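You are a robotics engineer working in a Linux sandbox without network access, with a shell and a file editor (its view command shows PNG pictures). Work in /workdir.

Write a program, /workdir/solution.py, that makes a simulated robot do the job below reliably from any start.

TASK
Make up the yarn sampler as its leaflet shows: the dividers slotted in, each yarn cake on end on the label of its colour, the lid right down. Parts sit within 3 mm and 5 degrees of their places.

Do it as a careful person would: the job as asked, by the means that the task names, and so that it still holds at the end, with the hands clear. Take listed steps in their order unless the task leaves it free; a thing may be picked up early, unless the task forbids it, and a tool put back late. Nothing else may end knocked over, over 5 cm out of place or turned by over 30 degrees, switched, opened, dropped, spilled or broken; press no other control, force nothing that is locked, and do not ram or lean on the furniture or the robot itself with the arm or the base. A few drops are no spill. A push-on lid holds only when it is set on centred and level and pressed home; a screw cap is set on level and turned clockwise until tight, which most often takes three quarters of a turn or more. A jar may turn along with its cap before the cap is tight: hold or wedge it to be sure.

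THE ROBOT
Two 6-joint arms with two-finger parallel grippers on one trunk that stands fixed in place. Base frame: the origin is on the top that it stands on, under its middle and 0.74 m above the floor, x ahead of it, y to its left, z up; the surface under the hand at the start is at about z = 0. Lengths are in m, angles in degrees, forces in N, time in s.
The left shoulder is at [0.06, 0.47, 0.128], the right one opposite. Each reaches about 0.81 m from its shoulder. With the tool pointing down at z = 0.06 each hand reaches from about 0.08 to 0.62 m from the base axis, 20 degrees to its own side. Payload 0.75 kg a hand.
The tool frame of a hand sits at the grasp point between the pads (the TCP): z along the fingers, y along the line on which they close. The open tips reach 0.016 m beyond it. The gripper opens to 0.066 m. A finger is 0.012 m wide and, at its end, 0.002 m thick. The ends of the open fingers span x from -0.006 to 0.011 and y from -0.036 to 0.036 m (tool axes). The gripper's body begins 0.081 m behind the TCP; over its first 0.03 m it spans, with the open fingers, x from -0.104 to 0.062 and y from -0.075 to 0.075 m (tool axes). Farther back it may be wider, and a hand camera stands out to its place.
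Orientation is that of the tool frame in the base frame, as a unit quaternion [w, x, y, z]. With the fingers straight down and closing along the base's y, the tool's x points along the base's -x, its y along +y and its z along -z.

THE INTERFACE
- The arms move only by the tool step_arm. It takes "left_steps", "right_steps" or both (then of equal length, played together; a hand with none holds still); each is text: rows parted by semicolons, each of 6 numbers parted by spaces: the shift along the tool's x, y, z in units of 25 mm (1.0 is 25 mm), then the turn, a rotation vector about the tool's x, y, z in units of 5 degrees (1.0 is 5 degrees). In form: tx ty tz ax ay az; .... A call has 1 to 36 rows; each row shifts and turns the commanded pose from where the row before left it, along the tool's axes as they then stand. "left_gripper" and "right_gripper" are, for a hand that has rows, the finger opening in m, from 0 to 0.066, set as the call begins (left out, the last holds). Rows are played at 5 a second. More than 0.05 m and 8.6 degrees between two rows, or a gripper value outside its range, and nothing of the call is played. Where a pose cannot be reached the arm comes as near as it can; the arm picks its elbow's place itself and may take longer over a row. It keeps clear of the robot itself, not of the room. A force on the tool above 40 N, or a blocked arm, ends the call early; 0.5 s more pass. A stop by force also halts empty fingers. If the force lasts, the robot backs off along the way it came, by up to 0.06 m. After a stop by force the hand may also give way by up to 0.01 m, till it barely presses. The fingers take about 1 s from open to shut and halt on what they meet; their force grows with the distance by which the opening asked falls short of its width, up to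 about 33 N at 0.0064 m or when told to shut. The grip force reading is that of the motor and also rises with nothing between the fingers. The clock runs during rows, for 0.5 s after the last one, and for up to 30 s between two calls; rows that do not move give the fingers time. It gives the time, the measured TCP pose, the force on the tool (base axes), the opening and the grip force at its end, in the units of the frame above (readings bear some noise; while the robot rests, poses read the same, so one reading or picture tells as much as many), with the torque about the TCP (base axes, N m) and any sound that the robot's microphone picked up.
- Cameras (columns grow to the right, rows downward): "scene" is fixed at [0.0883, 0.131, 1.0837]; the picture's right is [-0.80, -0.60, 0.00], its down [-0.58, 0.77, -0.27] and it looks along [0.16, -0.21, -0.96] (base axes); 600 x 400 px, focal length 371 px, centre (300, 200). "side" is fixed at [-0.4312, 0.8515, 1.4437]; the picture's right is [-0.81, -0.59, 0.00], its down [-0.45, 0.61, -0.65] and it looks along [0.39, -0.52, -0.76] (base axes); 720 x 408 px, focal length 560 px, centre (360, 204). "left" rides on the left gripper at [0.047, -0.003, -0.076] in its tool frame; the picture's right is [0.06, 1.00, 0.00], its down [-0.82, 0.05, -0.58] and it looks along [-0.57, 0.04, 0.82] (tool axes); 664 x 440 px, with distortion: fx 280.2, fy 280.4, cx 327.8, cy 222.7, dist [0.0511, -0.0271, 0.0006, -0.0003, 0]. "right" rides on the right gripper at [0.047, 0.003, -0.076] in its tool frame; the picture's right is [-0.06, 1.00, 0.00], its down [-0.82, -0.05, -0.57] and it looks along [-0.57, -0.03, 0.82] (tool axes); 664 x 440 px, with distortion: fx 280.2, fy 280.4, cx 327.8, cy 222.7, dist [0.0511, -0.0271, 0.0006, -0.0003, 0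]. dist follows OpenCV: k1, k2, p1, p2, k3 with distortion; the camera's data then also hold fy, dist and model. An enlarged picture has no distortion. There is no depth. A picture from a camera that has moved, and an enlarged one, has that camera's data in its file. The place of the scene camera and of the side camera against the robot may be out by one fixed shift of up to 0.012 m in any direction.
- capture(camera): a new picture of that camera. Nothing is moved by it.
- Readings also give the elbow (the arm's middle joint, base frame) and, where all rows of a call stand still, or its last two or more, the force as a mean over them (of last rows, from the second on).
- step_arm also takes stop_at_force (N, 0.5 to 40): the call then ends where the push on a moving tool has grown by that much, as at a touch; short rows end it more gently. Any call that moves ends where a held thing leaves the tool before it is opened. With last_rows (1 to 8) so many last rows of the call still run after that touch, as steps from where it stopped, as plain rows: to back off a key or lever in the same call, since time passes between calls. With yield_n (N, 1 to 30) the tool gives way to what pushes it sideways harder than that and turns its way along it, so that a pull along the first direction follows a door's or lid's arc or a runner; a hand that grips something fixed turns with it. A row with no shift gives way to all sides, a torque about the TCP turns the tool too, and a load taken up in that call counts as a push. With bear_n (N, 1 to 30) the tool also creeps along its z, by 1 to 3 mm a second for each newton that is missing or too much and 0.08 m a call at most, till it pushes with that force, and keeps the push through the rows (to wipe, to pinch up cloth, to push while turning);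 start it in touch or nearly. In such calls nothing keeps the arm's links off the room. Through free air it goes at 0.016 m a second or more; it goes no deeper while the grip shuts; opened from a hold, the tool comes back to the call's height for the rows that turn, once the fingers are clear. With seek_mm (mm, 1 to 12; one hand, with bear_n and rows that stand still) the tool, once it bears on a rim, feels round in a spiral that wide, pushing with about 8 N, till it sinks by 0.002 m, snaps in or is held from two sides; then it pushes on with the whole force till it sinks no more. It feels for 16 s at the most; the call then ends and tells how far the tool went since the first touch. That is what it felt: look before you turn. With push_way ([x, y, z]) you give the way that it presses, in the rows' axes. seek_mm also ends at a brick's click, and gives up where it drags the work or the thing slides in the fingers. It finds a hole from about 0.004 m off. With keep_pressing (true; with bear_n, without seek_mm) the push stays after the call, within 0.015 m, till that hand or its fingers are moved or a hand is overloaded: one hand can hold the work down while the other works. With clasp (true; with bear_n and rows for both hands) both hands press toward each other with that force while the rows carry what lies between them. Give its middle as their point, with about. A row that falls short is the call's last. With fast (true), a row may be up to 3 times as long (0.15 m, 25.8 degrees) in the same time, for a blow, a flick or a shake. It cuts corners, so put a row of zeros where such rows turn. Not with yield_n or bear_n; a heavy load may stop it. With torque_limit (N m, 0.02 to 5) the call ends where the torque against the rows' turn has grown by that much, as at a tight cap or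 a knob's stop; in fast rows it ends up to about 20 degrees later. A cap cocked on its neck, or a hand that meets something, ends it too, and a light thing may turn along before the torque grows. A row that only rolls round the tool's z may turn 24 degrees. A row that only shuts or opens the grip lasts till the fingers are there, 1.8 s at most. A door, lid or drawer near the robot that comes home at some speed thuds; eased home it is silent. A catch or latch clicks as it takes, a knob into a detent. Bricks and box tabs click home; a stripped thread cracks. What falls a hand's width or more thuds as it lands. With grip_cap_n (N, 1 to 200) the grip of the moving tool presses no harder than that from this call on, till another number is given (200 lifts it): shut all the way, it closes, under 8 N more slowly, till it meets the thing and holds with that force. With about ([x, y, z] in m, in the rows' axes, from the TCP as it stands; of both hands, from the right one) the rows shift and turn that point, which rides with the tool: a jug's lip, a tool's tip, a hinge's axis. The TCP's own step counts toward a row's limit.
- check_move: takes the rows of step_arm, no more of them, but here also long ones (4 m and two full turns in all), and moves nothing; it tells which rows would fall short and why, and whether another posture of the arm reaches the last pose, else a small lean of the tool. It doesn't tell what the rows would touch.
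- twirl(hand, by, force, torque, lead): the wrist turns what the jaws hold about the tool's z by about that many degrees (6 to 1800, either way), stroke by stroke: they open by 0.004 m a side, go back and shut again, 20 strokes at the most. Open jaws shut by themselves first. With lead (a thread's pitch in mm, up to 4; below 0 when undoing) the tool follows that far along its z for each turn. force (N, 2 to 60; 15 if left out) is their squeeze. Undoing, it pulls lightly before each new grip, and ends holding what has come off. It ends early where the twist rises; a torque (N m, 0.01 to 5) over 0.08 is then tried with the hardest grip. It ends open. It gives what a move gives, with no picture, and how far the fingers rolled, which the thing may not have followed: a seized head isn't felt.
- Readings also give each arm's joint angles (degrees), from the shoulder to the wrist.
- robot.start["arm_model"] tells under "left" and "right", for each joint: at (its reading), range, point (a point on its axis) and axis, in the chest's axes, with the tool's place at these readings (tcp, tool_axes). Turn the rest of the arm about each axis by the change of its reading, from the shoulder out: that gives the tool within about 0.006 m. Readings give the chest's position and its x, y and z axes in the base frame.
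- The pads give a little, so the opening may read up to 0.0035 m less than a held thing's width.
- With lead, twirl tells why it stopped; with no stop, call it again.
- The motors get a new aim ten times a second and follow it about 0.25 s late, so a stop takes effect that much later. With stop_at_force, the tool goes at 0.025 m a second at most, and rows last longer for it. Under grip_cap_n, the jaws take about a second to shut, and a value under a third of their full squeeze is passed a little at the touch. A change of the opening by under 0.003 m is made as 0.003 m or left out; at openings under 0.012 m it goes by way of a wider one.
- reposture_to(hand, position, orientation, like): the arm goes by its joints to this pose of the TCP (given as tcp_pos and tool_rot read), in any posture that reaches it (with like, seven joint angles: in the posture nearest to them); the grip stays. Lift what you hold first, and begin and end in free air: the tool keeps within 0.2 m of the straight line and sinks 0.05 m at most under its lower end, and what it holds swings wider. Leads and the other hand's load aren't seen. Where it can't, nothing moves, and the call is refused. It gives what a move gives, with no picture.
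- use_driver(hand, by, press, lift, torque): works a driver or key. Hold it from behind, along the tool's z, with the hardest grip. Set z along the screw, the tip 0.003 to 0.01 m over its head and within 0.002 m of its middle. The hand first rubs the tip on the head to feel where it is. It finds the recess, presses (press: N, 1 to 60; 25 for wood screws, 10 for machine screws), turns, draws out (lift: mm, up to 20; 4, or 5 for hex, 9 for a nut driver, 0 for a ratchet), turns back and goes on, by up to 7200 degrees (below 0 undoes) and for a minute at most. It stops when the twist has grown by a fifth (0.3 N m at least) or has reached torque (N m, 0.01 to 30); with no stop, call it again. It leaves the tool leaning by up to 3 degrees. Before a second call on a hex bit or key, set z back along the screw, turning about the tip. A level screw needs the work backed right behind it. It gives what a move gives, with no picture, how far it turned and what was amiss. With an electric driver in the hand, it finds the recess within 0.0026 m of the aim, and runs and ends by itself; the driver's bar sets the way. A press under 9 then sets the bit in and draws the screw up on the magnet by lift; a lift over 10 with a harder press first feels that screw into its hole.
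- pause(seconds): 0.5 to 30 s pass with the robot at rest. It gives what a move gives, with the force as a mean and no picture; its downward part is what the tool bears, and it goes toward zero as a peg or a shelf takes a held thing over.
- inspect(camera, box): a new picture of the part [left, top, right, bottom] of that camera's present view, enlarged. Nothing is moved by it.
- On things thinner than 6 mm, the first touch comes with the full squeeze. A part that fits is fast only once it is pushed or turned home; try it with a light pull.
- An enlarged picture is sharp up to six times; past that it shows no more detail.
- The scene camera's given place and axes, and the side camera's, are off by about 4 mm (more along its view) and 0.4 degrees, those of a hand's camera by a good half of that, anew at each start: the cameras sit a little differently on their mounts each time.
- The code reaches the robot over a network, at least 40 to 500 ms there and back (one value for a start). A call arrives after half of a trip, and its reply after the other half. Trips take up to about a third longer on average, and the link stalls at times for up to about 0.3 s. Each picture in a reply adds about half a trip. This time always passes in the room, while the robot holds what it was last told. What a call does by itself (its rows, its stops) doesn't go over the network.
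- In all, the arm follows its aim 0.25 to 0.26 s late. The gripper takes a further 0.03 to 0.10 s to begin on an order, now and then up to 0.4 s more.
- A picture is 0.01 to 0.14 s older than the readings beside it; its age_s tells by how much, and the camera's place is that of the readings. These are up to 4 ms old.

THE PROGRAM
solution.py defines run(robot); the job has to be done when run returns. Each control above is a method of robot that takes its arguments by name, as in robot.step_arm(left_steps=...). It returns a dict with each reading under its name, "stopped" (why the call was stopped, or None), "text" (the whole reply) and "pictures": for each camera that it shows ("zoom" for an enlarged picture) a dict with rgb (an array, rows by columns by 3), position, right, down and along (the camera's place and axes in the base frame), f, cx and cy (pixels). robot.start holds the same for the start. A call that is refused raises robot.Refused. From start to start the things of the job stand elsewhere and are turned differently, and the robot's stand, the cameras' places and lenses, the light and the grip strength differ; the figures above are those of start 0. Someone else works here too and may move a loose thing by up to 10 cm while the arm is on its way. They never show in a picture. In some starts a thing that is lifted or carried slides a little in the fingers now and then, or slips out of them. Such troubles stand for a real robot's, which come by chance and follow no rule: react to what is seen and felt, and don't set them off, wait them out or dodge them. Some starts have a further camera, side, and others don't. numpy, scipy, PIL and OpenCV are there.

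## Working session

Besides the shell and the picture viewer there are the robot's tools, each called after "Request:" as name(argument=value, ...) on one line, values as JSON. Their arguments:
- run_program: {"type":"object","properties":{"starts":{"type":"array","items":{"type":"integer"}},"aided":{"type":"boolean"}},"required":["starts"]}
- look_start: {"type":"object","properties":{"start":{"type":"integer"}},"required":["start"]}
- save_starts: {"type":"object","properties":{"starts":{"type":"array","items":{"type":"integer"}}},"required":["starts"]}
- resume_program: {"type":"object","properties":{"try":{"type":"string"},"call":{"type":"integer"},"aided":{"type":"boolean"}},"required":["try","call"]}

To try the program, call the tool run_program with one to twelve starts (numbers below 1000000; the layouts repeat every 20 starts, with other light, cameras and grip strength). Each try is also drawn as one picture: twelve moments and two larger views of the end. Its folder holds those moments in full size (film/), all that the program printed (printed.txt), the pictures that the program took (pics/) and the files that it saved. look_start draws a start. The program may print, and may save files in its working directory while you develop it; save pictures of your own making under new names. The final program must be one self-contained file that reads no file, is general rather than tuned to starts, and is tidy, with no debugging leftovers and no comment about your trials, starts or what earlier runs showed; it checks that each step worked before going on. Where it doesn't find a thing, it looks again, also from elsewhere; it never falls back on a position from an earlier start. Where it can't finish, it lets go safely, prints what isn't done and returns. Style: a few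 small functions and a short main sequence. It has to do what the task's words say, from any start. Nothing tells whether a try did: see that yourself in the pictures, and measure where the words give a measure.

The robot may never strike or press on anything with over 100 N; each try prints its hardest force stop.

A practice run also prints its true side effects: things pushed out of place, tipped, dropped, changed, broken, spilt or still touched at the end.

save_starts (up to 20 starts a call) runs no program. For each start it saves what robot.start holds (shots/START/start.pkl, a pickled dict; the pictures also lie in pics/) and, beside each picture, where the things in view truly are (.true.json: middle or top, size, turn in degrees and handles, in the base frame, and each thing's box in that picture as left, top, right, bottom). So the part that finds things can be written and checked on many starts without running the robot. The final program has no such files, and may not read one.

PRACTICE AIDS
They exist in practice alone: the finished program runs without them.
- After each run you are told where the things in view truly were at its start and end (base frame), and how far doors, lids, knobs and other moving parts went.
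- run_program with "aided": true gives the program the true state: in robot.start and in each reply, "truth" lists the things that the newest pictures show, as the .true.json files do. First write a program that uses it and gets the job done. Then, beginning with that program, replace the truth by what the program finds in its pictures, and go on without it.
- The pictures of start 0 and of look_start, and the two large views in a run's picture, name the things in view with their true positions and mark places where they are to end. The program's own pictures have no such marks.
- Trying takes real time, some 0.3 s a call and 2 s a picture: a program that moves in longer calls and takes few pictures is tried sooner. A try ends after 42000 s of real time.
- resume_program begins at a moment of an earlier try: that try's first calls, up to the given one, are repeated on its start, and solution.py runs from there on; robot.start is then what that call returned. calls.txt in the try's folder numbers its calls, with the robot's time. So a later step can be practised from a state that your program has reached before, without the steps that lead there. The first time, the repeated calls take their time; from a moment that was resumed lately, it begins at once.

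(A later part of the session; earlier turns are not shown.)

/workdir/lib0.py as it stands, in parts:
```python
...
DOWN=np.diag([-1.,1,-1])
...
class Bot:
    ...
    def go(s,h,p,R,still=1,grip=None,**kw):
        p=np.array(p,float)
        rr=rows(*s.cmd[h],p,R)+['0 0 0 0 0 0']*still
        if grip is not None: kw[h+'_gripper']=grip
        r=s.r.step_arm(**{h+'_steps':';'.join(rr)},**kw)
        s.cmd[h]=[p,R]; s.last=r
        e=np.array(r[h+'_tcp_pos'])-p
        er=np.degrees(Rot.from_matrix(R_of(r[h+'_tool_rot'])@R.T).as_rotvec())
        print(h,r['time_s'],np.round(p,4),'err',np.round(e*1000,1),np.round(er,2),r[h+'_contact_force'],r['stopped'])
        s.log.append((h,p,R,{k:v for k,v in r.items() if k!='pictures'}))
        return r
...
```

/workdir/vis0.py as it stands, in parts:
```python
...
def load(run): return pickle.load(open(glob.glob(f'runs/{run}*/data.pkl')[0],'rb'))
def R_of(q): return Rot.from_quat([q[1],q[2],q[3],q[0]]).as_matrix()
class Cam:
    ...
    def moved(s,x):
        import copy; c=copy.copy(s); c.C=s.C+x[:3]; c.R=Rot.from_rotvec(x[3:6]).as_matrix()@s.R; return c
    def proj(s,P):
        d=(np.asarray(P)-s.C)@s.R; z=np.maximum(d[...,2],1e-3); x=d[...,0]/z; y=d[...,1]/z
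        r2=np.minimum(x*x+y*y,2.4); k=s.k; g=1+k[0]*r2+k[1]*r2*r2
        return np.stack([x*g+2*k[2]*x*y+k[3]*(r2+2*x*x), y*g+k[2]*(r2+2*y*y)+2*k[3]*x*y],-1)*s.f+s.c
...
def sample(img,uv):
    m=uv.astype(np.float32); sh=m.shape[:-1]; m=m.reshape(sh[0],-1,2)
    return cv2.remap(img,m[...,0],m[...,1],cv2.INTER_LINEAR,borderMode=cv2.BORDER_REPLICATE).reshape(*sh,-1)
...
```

View /workdir/v/a.png

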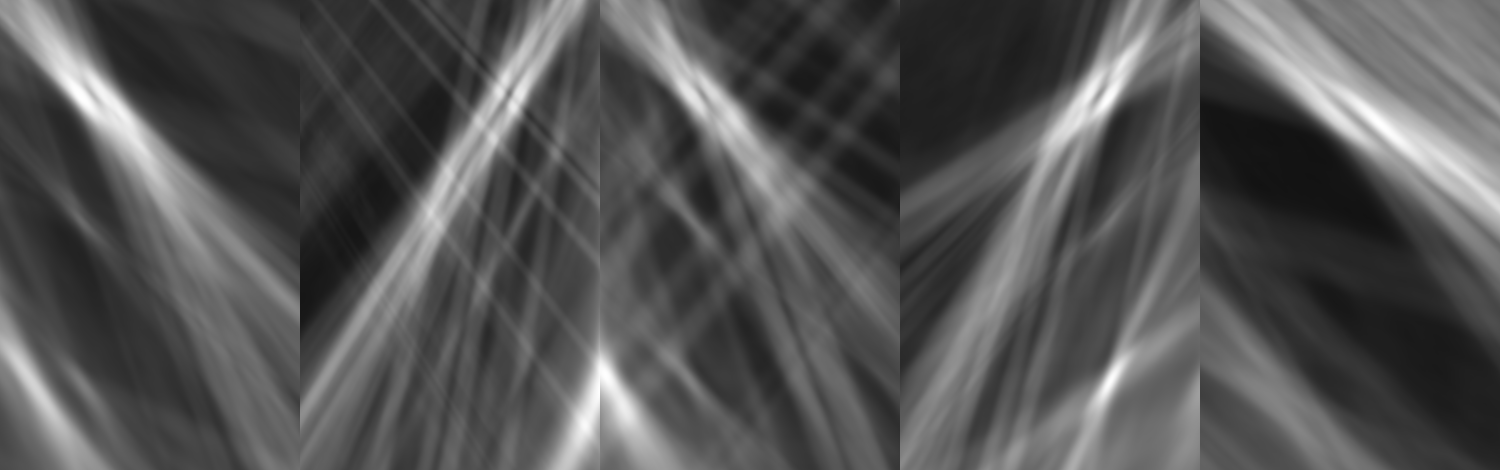

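```bash
cd /workdir; cat > kin0.py <<'E'
from vis0 import *
class Kin:
    J=[0,1,3,4,5,6]
    def __init__(s,m,chest=(0,0,0.128)):
        s.q0=np.radians(np.array(m['at'])[s.J]); s.pt=np.array(m['point'])[s.J]+chest; s.ax=np.array(m['axis'])[s.J]; s.ax/=np.linalg.norm(s.ax,axis=1)[:,None]
        s.p=np.array(m['tcp'])+chest; u,_,v=np.linalg.svd(np.array(m['tool_axes']).T); s.R=u@v
    def fk(s,q,full=False):
        R=np.eye(3);t=np.zeros(3);A=[];P=[]
        Rs=Rot.from_rotvec(s.ax*(q-s.q0)[:,None]).as_matrix()
        for i in range(6):
            A.append(R@s.ax[i]);P.append(R@s.pt[i]+t)
            t=t+R@(s.pt[i]-Rs[i]@s.pt[i]); R=R@Rs[i]
        p=R@s.p+t
        if full: return p,R@s.R,np.array(A),np.array(P)
        return p,R@s.R
    def ik(s,p,R,q):
        q=q.copy()
        for _ in range(20):
            p1,R1,A,P=s.fk(q,True); Jm=np.vstack([np.cross(A,p1-P).T,A.T])
            e=np.r_[p-p1,Rot.from_matrix(R@R1.T).as_rotvec()]
            q+=np.linalg.solve(Jm.T@Jm+1e-7*np.eye(6),Jm.T@e)
        return q
E
cat > k1.py <<'E'
from kin0 import *
np.set_printoptions(suppress=True,precision=2,linewidth=200)
D=load('004'); S=D['shots']; g,xs=pickle.load(open('ba.pkl','rb'))
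for h in ('right','left'):
    K=Kin(D['model'][h])
    for hh,p,R,r in D['log']:
        if hh!=h or r['time_s']<20: continue
        q=np.radians(np.array(r[h+'_joint angles'])[K.J]); pf,Rf=K.fk(q)
        qm=K.ik(np.array(r[h+'_tcp_pos']),R_of(r[h+'_tool_rot']),q); qc=K.ik(p,R,q)
        print(h[0],(pf-r[h+'_tcp_pos'])*1e3,np.degrees(qm),'q-c',np.degrees(qm-qc))
h='right'; K=Kin(D['model'][h]); idx=[i for i in xs if S[i]['cam']==h]
Q=[];C=[];M=[]
for i in idx:
    r=S[i]['read']; q=np.radians(np.array(r[h+'_joint angles'])[K.J]); c=Cam(S[i]['pic']); p=np.array(r[h+'_tcp_pos']);R=R_of(r[h+'_tool_rot'])
    M.append(np.r_[R.T@(c.C-p),Rot.from_matrix(R.T@c.R).as_rotvec()])
m=np.mean(M,0); print('mount',m*1e3,np.std(M,0)*1e3)
for i in idx:
    r=S[i]['read']; q=np.radians(np.array(r[h+'_joint angles'])[K.J]); c=Cam(S[i]['pic'])
    R=c.R@Rot.from_rotvec(m[3:]).as_matrix().T; Q.append(K.ik(np.array(r[h+'_tcp_pos']),R,q)); t=c.moved(xs[i]); t.C=t.C+[0,0,0.003]; C.append(t)
def res(v,sag):
    out=[]
    for q,c in zip(Q,C):
        p,R,A,P=K.fk(q,True); com=p-0.12*R[:,2]; tau=np.cross(com-P,[0,0,-1.])@A.T; tau=np.diag(tau)
        p,R=K.fk(q+v[:6]+sag*v[12:18]*tau)
        cc=p+R@(m[:3]+v[6:9]); Rc=R@Rot.from_rotvec(m[3:]).as_matrix()@Rot.from_rotvec(v[9:12]).as_matrix()
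        out.append(np.r_[(cc-c.C+sag*v[18:21])*1e3,np.degrees(Rot.from_matrix(Rc@c.R.T).as_rotvec())*2])
    return np.array(out)
for sag in (0,1):
    r=least_squares(lambda v:np.r_[res(v,sag).ravel(),v[:6]*10,v[6:9]*100,v[9:12]*50,v[12:18]*5,v[18:]*300],np.zeros(21))
    print(np.degrees(r.x[:6]),r.x[6:9]*1e3,np.degrees(r.x[9:12]),np.degrees(r.x[12:18]),r.x[18:]*1e3); print(res(r.x,sag)*[1,1,1,.5,.5,.5])
E
python3 k1.py
```

```text
r [ 0.19 -0.04  0.43] [ 34.96 -10.24 115.83  -0.14  74.01  34.72] q-c [-0.35 -0.17 -0.52 -0.18  0.25 -0.53]
r [ 0.51 -0.31 -0.29] [ 55.15  37.7   39.16  -0.57 104.01  54.86] q-c [ 0.31  0.45 -0.29 -0.61  0.69  0.06]
r [ 0.54 -0.21  0.1 ] [60.83 29.4  55.71 -0.6  96.51 60.49] q-c [ 0.23  2.07 -0.72 -0.65  0.26 -0.06]
r [-0.12  0.31 -0.29] [ 54.45  36.56  55.23  15.55 100.34  55.92] q-c [ 0.35  0.18  0.36 -0.85 -0.06  0.55]
r [-0.15 -0.06 -0.41] [60.29 30.01 73.46 -0.61 77.89 60.27] q-c [-0.31  1.47 -0.18 -0.65  0.06 -0.28]
r [-0.31  0.17 -0.06] [54.7  37.26 62.79 -0.91 80.71 54.7 ] q-c [ 0.31  0.18 -0.07 -0.96  0.62  0.36]
r [-0.17  0.25  0.54] [56.86 33.38 64.17 -0.79 84.16 12.61] q-c [-0.29  1.56 -0.1  -0.8   0.2   0.5 ]
r [-0.36  0.21  0.18] [ 56.97  33.03  64.38  -0.85  84.21 -32.33] q-c [-0.19  1.21  0.13 -0.83  0.25  0.55]
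r [ 0.14  0.03 -0.28] [ 59.77  31.99  74.17  -0.69  75.48 -29.93] q-c [-0.33  1.92 -0.86 -0.67  0.53  0.  ]
r [-0.11  0.38 -0.42] [ 57.76  32.06  57.08  -0.88  91.79 -32.47] q-c [ 0.6   0.66 -0.22 -0.86  0.46  0.41]
r [-0.    0.14  0.08] [ 55.8   28.27  68.87  -0.82  84.35 -78.98] q-c [ 0.29  1.81 -0.47 -0.78  0.14  0.55]
r [ 0.54 -0.13  0.14] [  58.94   17.67   88.96   -0.93   74.56 -120.28] q-c [-0.35  1.41 -0.16 -0.89 -0.03  0.47]
r [ 0.38 -0.27  0.23] [ 55.92  26.52  70.15  -0.71  84.08 -34.7 ] q-c [ 0.42  0.06  0.82 -0.69 -0.16 -0.15]
r [-0.35  0.28 -0.16] [55.85 26.94 69.5  -0.9  84.33 54.98] q-c [ 0.36  0.5   0.13 -0.94  0.12 -0.46]
r [ 0.65 -0.34 -0.24] [ 52.49  21.31  87.49  -0.89  72.43 141.75] q-c [ 0.64  1.28  0.11 -0.93 -0.13 -0.04]
r [-0.23  0.11 -0.15] [ 75.27  12.48 106.7  -29.52  59.11  90.49] q-c [-0.23  1.3   0.13 -1.05  0.16  0.82]
r [ 0.13 -0.37 -0.06] [ 24.41 -11.51 108.7   -0.5   83.09  24.08] q-c [ 0.46  0.19  0.47 -0.53 -0.42  0.18]
l [ 0.25 -0.16 -0.2 ] [ -0.13  -2.16  79.33  -0.   103.91  -0.4 ] q-c [-0.02  0.09 -0.14 -0.    0.05 -0.02]
l [ 0.25 -0.16 -0.2 ] [ -0.13  -2.16  79.33  -0.   103.91  -0.4 ] q-c [-0.02  0.09 -0.14 -0.    0.05 -0.02]
l [ 0.35 -0.16 -0.2 ] [ -0.13  -2.18  79.35  -0.   103.9   -0.4 ] q-c [-0.02  0.07 -0.12 -0.    0.05 -0.02]
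l [ 0.09  0.4  -0.4 ] [42.25  2.63 96.1  -0.39 81.52 42.26] q-c [ 0.09 -0.22  0.35 -0.42  0.09  0.15]
l [-0.06 -0.36 -0.18] [ 64.96  -8.35 127.41 -28.87  54.36  80.16] q-c [-0.15  0.89 -0.21 -0.66  0.32 -0.18]
l [-0.27  0.04 -0.04] [ 49.73  13.58  89.48  -0.81  77.5  -40.13] q-c [ 0.4  -0.18  0.64 -0.78  0.07  0.57]
l [-0.2   0.15 -0.25] [ 56.6   30.49  66.78   7.37  71.45 -35.26] q-c [-0.08  0.23  0.5  -1.25  0.37  0.01]
l [-0.36  0.03  0.25] [ 62.29  36.64  62.38   6.25  69.06 -29.63] q-c [ 0.2   0.2   0.96 -1.19  0.03  0.2 ]
l [-0.1  -0.27 -0.24] [59.66 40.62 53.79  1.55 81.96 58.75] q-c [ 0.28  0.03  0.95 -1.06 -0.32 -0.32]
mount [  47.1     2.77  -75.93 -469.84 -498.87 1574.01] [0.3  0.18 0.25 1.55 1.53 1.18]
[ 1.03  0.24 -0.01 -2.34 -0.7   0.34] [-2.76  1.46  0.29] [ 0.05 -0.1  -0.07] [0. 0. 0. 0. 0. 0.] [0. 0. 0.]
[[ 0.15 -0.07 -0.4   0.    0.05 -0.11]
 [ 0.41 -0.4   0.28 -0.02  0.07 -0.05]
 [ 0.22 -0.17  0.04 -0.22  0.07  0.03]
 [-0.7   0.14  0.29  0.02  0.05  0.03]
 [-0.47  0.13  0.11  0.06  0.    0.03]
 [ 0.68  0.19 -0.79 -0.03  0.03  0.02]
 [-0.09  0.04  0.    0.04 -0.01  0.  ]
 [-0.54  0.13  0.16  0.03 -0.07  0.04]
 [-0.15 -0.02  0.15 -0.02  0.02 -0.03]
 [-0.08 -0.34 -0.17  0.09 -0.02  0.03]
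 [ 0.17 -0.08  0.22  0.04  0.05  0.08]
 [ 0.3  -0.3  -0.2   0.05  0.06 -0.  ]
 [ 0.06  0.73 -0.23 -0.21  0.07  0.04]
 [ 0.15 -0.25  0.59  0.36  0.01  0.14]]
[ 0.89  0.43  0.43 -2.35 -0.72  0.21] [-2.75  1.48  0.4 ] [ 0.07 -0.09 -0.08] [-0.   -0.41 -1.47 -0.53  1.2  -0.  ] [-1.06  0.71  0.1 ]
[[ 0.18 -0.13 -0.27  0.02  0.04 -0.12]
 [ 0.48 -0.3   0.34 -0.01  0.06 -0.05]
 [ 0.21 -0.12  0.06 -0.15  0.07  0.  ]
 [-0.66  0.22  0.28  0.03  0.05  0.03]
 [-0.42  0.08  0.26  0.08 -0.01  0.02]
 [ 0.71  0.18 -0.69 -0.02  0.02  0.01]
 [-0.06  0.01  0.11  0.04 -0.03 -0.  ]
 [-0.53  0.13  0.16  0.02 -0.07  0.04]
 [-0.11 -0.03  0.28 -0.02  0.   -0.03]
 [-0.09 -0.39 -0.11  0.09 -0.05  0.03]
 [ 0.08 -0.02  0.01  0.01  0.03  0.08]
 [ 0.3  -0.27 -0.17  0.06  0.05 -0.01]
 [-0.08  0.68 -0.44 -0.22  0.07  0.04]
 [ 0.08 -0.1   0.17  0.24  0.02  0.14]]
```

```bash
cd /workdir; cat > k2.py <<'E'
from kin0 import *
import re
np.set_printoptions(suppress=True,precision=2,linewidth=200,formatter={'float':lambda x:'%6.2f'%x})
D=load('004'); K=Kin(D['model']['right']); q=np.radians([57,33,64,0,84,57.]); DOWN=np.diag([-1.,1,-1]); c0=K.ik(np.array([0.335,-0.044,0.12]),DOWN,q)
for l in open('runs/003_start19/printed.txt'):
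    if not re.match(r'right \d',l): continue
    v=[float(x) for x in re.findall(r'-?\d+\.?\d*',l)]
    if v[0]<5: continue
    p=np.array(v[1:4]); c=K.ik(p,DOWN,q); m=K.ik(p+np.array(v[4:7])/1e3,Rot.from_rotvec(np.radians(v[7:10])).as_matrix()@DOWN,q)
    print(np.degrees(c-c0)[[0,1,2,4]],np.degrees(m-c0)[[0,1,2,4]],np.degrees(m-c))
E
python3 k2.py
```

```text
[  0.00   0.00   0.00   0.00] [  0.12   0.01   0.38   0.46] [  0.12   0.01   0.38  -0.82   0.46   0.21]
[  0.00   0.00   0.00   0.00] [  0.12   0.21   0.06   0.58] [  0.12   0.21   0.06  -0.82   0.58   0.20]
[  0.00   0.00   0.00   0.00] [  0.16   0.23   0.00   0.55] [  0.16   0.23   0.00  -0.91   0.55   0.26]
[ -0.09   0.13  -0.22   0.09] [  0.16   0.31   0.00   0.53] [  0.25   0.18   0.22  -0.82   0.45   0.34]
[ -0.19   0.25  -0.43   0.18] [  0.17   0.45  -0.28   0.61] [  0.36   0.19   0.16  -0.91   0.43   0.45]
[ -0.28   0.38  -0.65   0.27] [  0.18   0.70  -0.80   0.88] [  0.47   0.31  -0.15  -0.91   0.62   0.56]
[ -0.38   0.51  -0.87   0.36] [  0.15   0.86  -1.00   0.92] [  0.53   0.35  -0.13  -0.91   0.56   0.62]
[ -0.57   0.77  -1.31   0.54] [ -0.03   1.10  -1.30   0.98] [  0.53   0.33   0.02  -0.91   0.43   0.62]
[ -0.94   1.30  -2.22   0.92] [ -0.34   1.75  -2.45   1.48] [  0.60   0.45  -0.23  -0.92   0.56   0.68]
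[ -0.85   1.17  -1.99   0.83] [ -0.35   1.80  -2.55   1.53] [  0.49   0.63  -0.56  -0.92   0.70   0.57]
[ -0.75   1.03  -1.76   0.73] [ -0.36   1.83  -2.57   1.42] [  0.40   0.80  -0.81  -0.85   0.68   0.47]
[ -0.66   0.90  -1.54   0.64] [ -0.38   1.79  -2.48   1.27] [  0.28   0.89  -0.94  -0.79   0.64   0.35]
[ -0.57   0.77  -1.31   0.54] [ -0.38   1.79  -2.45   1.24] [  0.18   1.02  -1.13  -0.79   0.70   0.25]
[ -0.38   0.51  -0.87   0.36] [ -0.36   1.80  -1.94   0.92] [  0.02   1.29  -1.07  -0.92   0.56   0.11]
[  0.00   0.00   0.00   0.00] [ -0.26   1.89  -0.89   0.50] [ -0.26   1.89  -0.89  -0.85   0.50   0.06]
[  0.38  -0.50   0.85  -0.35] [  0.12   1.43  -0.03   0.27] [ -0.26   1.93  -0.88  -0.80   0.62   0.06]
[  0.00   0.00   0.00   0.00] [  0.15   1.39   0.01   0.37] [  0.15   1.39   0.01  -0.86   0.37   0.48]
[  0.06   0.20  -0.33   0.14] [  0.10   1.40  -0.02   0.45] [  0.04   1.20   0.32  -0.77   0.31   0.36]
[  0.12   0.39  -0.67   0.28] [  0.12   1.37  -0.52   0.66] [ -0.00   0.98   0.15  -0.84   0.38   0.32]
[  0.18   0.59  -1.01   0.42] [  0.16   1.33  -0.93   0.80] [ -0.02   0.73   0.08  -0.90   0.38   0.30]
[  0.24   0.79  -1.35   0.56] [  0.14   1.33  -1.32   0.93] [ -0.10   0.54   0.03  -0.88   0.37   0.22]
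[  0.36   1.19  -2.04   0.84] [  0.12   1.67  -2.16   1.33] [ -0.24   0.48  -0.12  -0.82   0.49   0.06]
[  0.60   2.01  -3.44   1.43] [  0.17   2.47  -3.34   1.72] [ -0.44   0.45   0.11  -0.82   0.29  -0.14]
[  0.54   1.81  -3.09   1.28] [  0.19   2.66  -3.77   1.96] [ -0.36   0.85  -0.68  -0.81   0.67  -0.06]
[  0.48   1.60  -2.74   1.14] [  0.27   2.69  -3.78   1.82] [ -0.21   1.09  -1.05  -1.01   0.68   0.10]
[  0.42   1.40  -2.39   0.99] [  0.26   2.60  -2.84   1.28] [ -0.17   1.20  -0.46  -0.94   0.29   0.15]
[  0.36   1.19  -2.04   0.84] [  0.27   2.59  -2.80   1.25] [ -0.10   1.40  -0.77  -0.94   0.41   0.22]
[  0.24   0.79  -1.35   0.56] [  0.26   2.59  -2.00   1.02] [  0.02   1.79  -0.65  -0.89   0.46   0.34]
[  0.00   0.00   0.00   0.00] [  0.26   1.89  -0.72   0.43] [  0.26   1.89  -0.72  -0.89   0.43   0.59]
[ -0.25  -0.77   1.31  -0.54] [  0.25   1.08   0.66  -0.14] [  0.50   1.85  -0.65  -0.90   0.40   0.72]
[  0.00   0.00   0.00   0.00] [  0.23   1.05  -0.17   0.46] [  0.23   1.05  -0.17  -0.87   0.46   0.43]
[ -0.00  -0.02  -0.15   0.17] [  0.22   1.08  -0.30   0.56] [  0.22   1.11  -0.15  -0.87   0.39   0.42]
[ -0.00  -0.05  -0.30   0.35] [  0.18   1.06  -0.43   0.72] [  0.18   1.11  -0.13  -0.87   0.37   0.38]
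[ -0.00  -0.07  -0.45   0.53] [  0.17   1.08  -0.53   0.79] [  0.17   1.15  -0.07  -0.87   0.27   0.37]
[ -0.00  -0.09  -0.61   0.70] [  0.20   1.08  -0.55   0.92] [  0.20   1.17   0.06  -0.93   0.22   0.40]
[ -0.00  -0.14  -0.92   1.06] [  0.21   1.15  -1.02   1.47] [  0.21   1.28  -0.10  -0.90   0.42   0.40]
[ -0.00  -0.22  -1.55   1.77] [  0.24   1.13  -1.54   2.11] [  0.24   1.34   0.02  -0.96   0.34   0.43]
[ -0.00  -0.20  -1.39   1.59] [  0.17   1.04  -1.67   2.13] [  0.17   1.24  -0.28  -0.84   0.54   0.35]
[ -0.00  -0.18  -1.23   1.41] [  0.22   1.03  -1.70   2.12] [  0.22   1.21  -0.47  -0.93   0.71   0.41]
[ -0.00  -0.16  -1.07   1.23] [  0.20   1.00  -1.66   1.70] [  0.20   1.16  -0.59  -0.94   0.46   0.39]
[ -0.00  -0.14  -0.92   1.06] [  0.21   0.99  -1.38   1.44] [  0.21   1.12  -0.47  -0.94   0.38   0.41]
[ -0.00  -0.09  -0.61   0.70] [  0.20   0.92  -1.25   1.12] [  0.20   1.01  -0.64  -0.91   0.42   0.40]
[  0.00   0.00   0.00   0.00] [  0.21   1.03  -1.11   0.70] [  0.21   1.03  -1.11  -0.95   0.70   0.42]
[  0.00   0.10   0.59  -0.70] [  0.21   1.01  -0.36  -0.02] [  0.21   0.90  -0.96  -0.95   0.67   0.43]
[  0.00   0.00   0.00   0.00] [  0.18   0.98  -0.26   0.22] [  0.18   0.98  -0.26  -0.88   0.22   0.38]
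```

```bash
cd /workdir; cat > k3.py <<'E'
from kin0 import *
np.set_printoptions(suppress=True,precision=2,linewidth=200)
D=load('004')
for h in ('right',):
    K=Kin(D['model'][h]); E=[];T=[]
    for hh,p,R,r in D['log']:
        if hh!=h or r['time_s']<20: continue
        q=np.radians(np.array(r[h+'_joint angles'])[K.J]); qm=K.ik(np.array(r[h+'_tcp_pos']),R_of(r[h+'_tool_rot']),q); qc=K.ik(p,R,q)
        p1,R1,A,P=K.fk(qm,True); Jm=np.vstack([np.cross(A,p1-P).T,A.T]); T.append(Jm.T@np.r_[r[h+'_contact_force'],r[h+'_moment']]); E.append(qm-qc)
    E=np.array(E);T=np.array(T)
    for j in range(6): print(j,np.polyfit(E[:,j],T[:,j],1),np.corrcoef(E[:,j],T[:,j])[0,1].round(2),T[:,j].min().round(2),T[:,j].max().round(2))
import json
names='red orange yellow green teal blue purple pink cream'.split()
cells=[(1,1),(1,0),(1,-1),(0,1),(0,0),(0,-1),(-1,1),(-1,0),(-1,-1)]
L={n:[] for n in names};C={n:[] for n in names};B=[]
def med(cam,c,r0,r1):
    a=np.linspace(0,6.28,24); P=np.vstack([np.c_[c[0]+r*np.cos(a),c[1]+r*np.sin(a),c[2]+0*a] for r in np.linspace(r0,r1,4)])
    return np.median(sample(cam.rgb,cam.proj(P)[:,None])[:,0],0)
for s in range(20):
    st=pickle.load(open(f'shots/{s}/start.pkl','rb'))
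    if st['left_tcp_pos'][1]<0.3: continue
    cam=Cam(st['pictures']['scene']); T=[t for t in json.load(open(f'shots/{s}/pics/000_scene.true.json'))['things'] if t['name']=='sample cake']
    for n,(i,j),t in zip(names,cells,T):
        L[n].append(med(cam,[0.335+0.06*i,-0.044+0.064*j,0.017],0.008,0.014)); C[n].append(med(cam,np.array(t['centre'])+[0,0,0.01],0.003,0.014))
    B.append(med(cam,[0.22,0.24,0.011],0,0.005))
def hsv(v): return cv2.cvtColor(np.array(v,np.float32)[None]/255,cv2.COLOR_RGB2HSV)[0]
for n in names:
    for nm,v in (('label',L[n]),('cake',C[n])):
        x=hsv(v); x[:,0]=(x[:,0]+30)%360-30 if n not in('pink','red') else (x[:,0]+180)%360-180
        print(n,nm,np.median(v,0),np.percentile(x,[0,50,100],axis=0).T.round(2).tolist().__repr__().replace('99999',''))if 0 else print(n,nm,np.median(v,0),*np.percentile(x.astype(float),[0,50,100],axis=0).T)
print(np.array(B).astype(int).tolist())
E
python3 k3.py
```

```text
0 [31.31 -0.06] 0.52 -0.59 1.05
1 [-37.55   0.86] -0.56 -1.02 2.1
2 [201.2    0.11] 0.54 -3.71 3.73
3 [-3.58 -0.08] -0.1 -0.23 0.23
4 [54.66 -0.31] 0.14 -2.9 2.93
5 [11.75 -0.03] 0.85 -0.13 0.12
red label [162.   96.5  74. ] [-1.17 12.08 28.4 ] [0.4 0.5 0.6] [0.56 0.64 0.82]
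red cake [127.5  34.   36. ] [-9.71 -1.71 -0.55] [0.33 0.73 0.76] [0.34 0.5  0.58]
orange label [212. 137.  81.] [20.81 24.09 28.87] [0.46 0.61 0.68] [0.7  0.83 0.97]
orange cake [185.   96.   45.5] [18.79 21.15 24.44] [0.44 0.77 0.79] [0.55 0.73 0.83]
yellow label [198.  162.   76.5] [34.68 41.78 44.37] [0.44 0.63 0.68] [0.62 0.78 0.91]
yellow cake [178. 142.  40.] [39.03 43.1  46.32] [0.49 0.78 0.8 ] [0.54 0.7  0.82]
green label [124.5 145.5  99.5] [ 31.95  78.95 104.69] [0.27 0.36 0.39] [0.51 0.59 0.88]
green cake [65.5 98.  54. ] [ 92.09 103.36 151.25] [0.23 0.46 0.49] [0.25 0.38 0.47]
teal label [121. 169. 163.] [ 29.26 165.37 185.09] [0.2  0.3  0.53] [0.57 0.66 0.96]
teal cake [ 38.5 112.  115. ] [177.36 181.69 187.57] [0.46 0.66 0.71] [0.27 0.45 0.53]
blue label [118.5 134.5 164.5] [-10.59 218.1  252.41] [0.06 0.31 0.53] [0.56 0.65 0.93]
blue cake [ 52.  79. 135.] [214.43 220.25 223.85] [0.45 0.6  0.66] [0.38 0.53 0.6 ]
purple label [125.5 101.  143. ] [-14.4  286.06 315.  ] [0.19 0.29 0.42] [0.49 0.56 0.88]
purple cake [ 97.  60. 125.] [238.97 274.62 284.52] [0.23 0.49 0.55] [0.29 0.49 0.54]
pink label [228. 156. 155.] [-13.18   6.    29.59] [0.26 0.31 0.37] [0.76 0.89 1.  ]
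pink cake [164. 101. 117.] [-30.49 -11.47  -7.27] [0.25 0.41 0.45] [0.47 0.64 0.75]
cream label [219. 203. 173.] [30.38 37.89 49.8 ] [0.16 0.22 0.39] [0.75 0.86 1.  ]
cream cake [196. 186. 163.] [35.   40.85 93.33] [0.03 0.21 0.24] [0.53 0.77 0.88]
[[76, 84, 91], [77, 80, 81], [121, 130, 126], [97, 107, 110], [106, 118, 126], [83, 88, 90], [97, 105, 110], [109, 117, 126], [204, 176, 143], [103, 110, 114], [97, 94, 93], [79, 80, 76], [111, 115, 113]]
```

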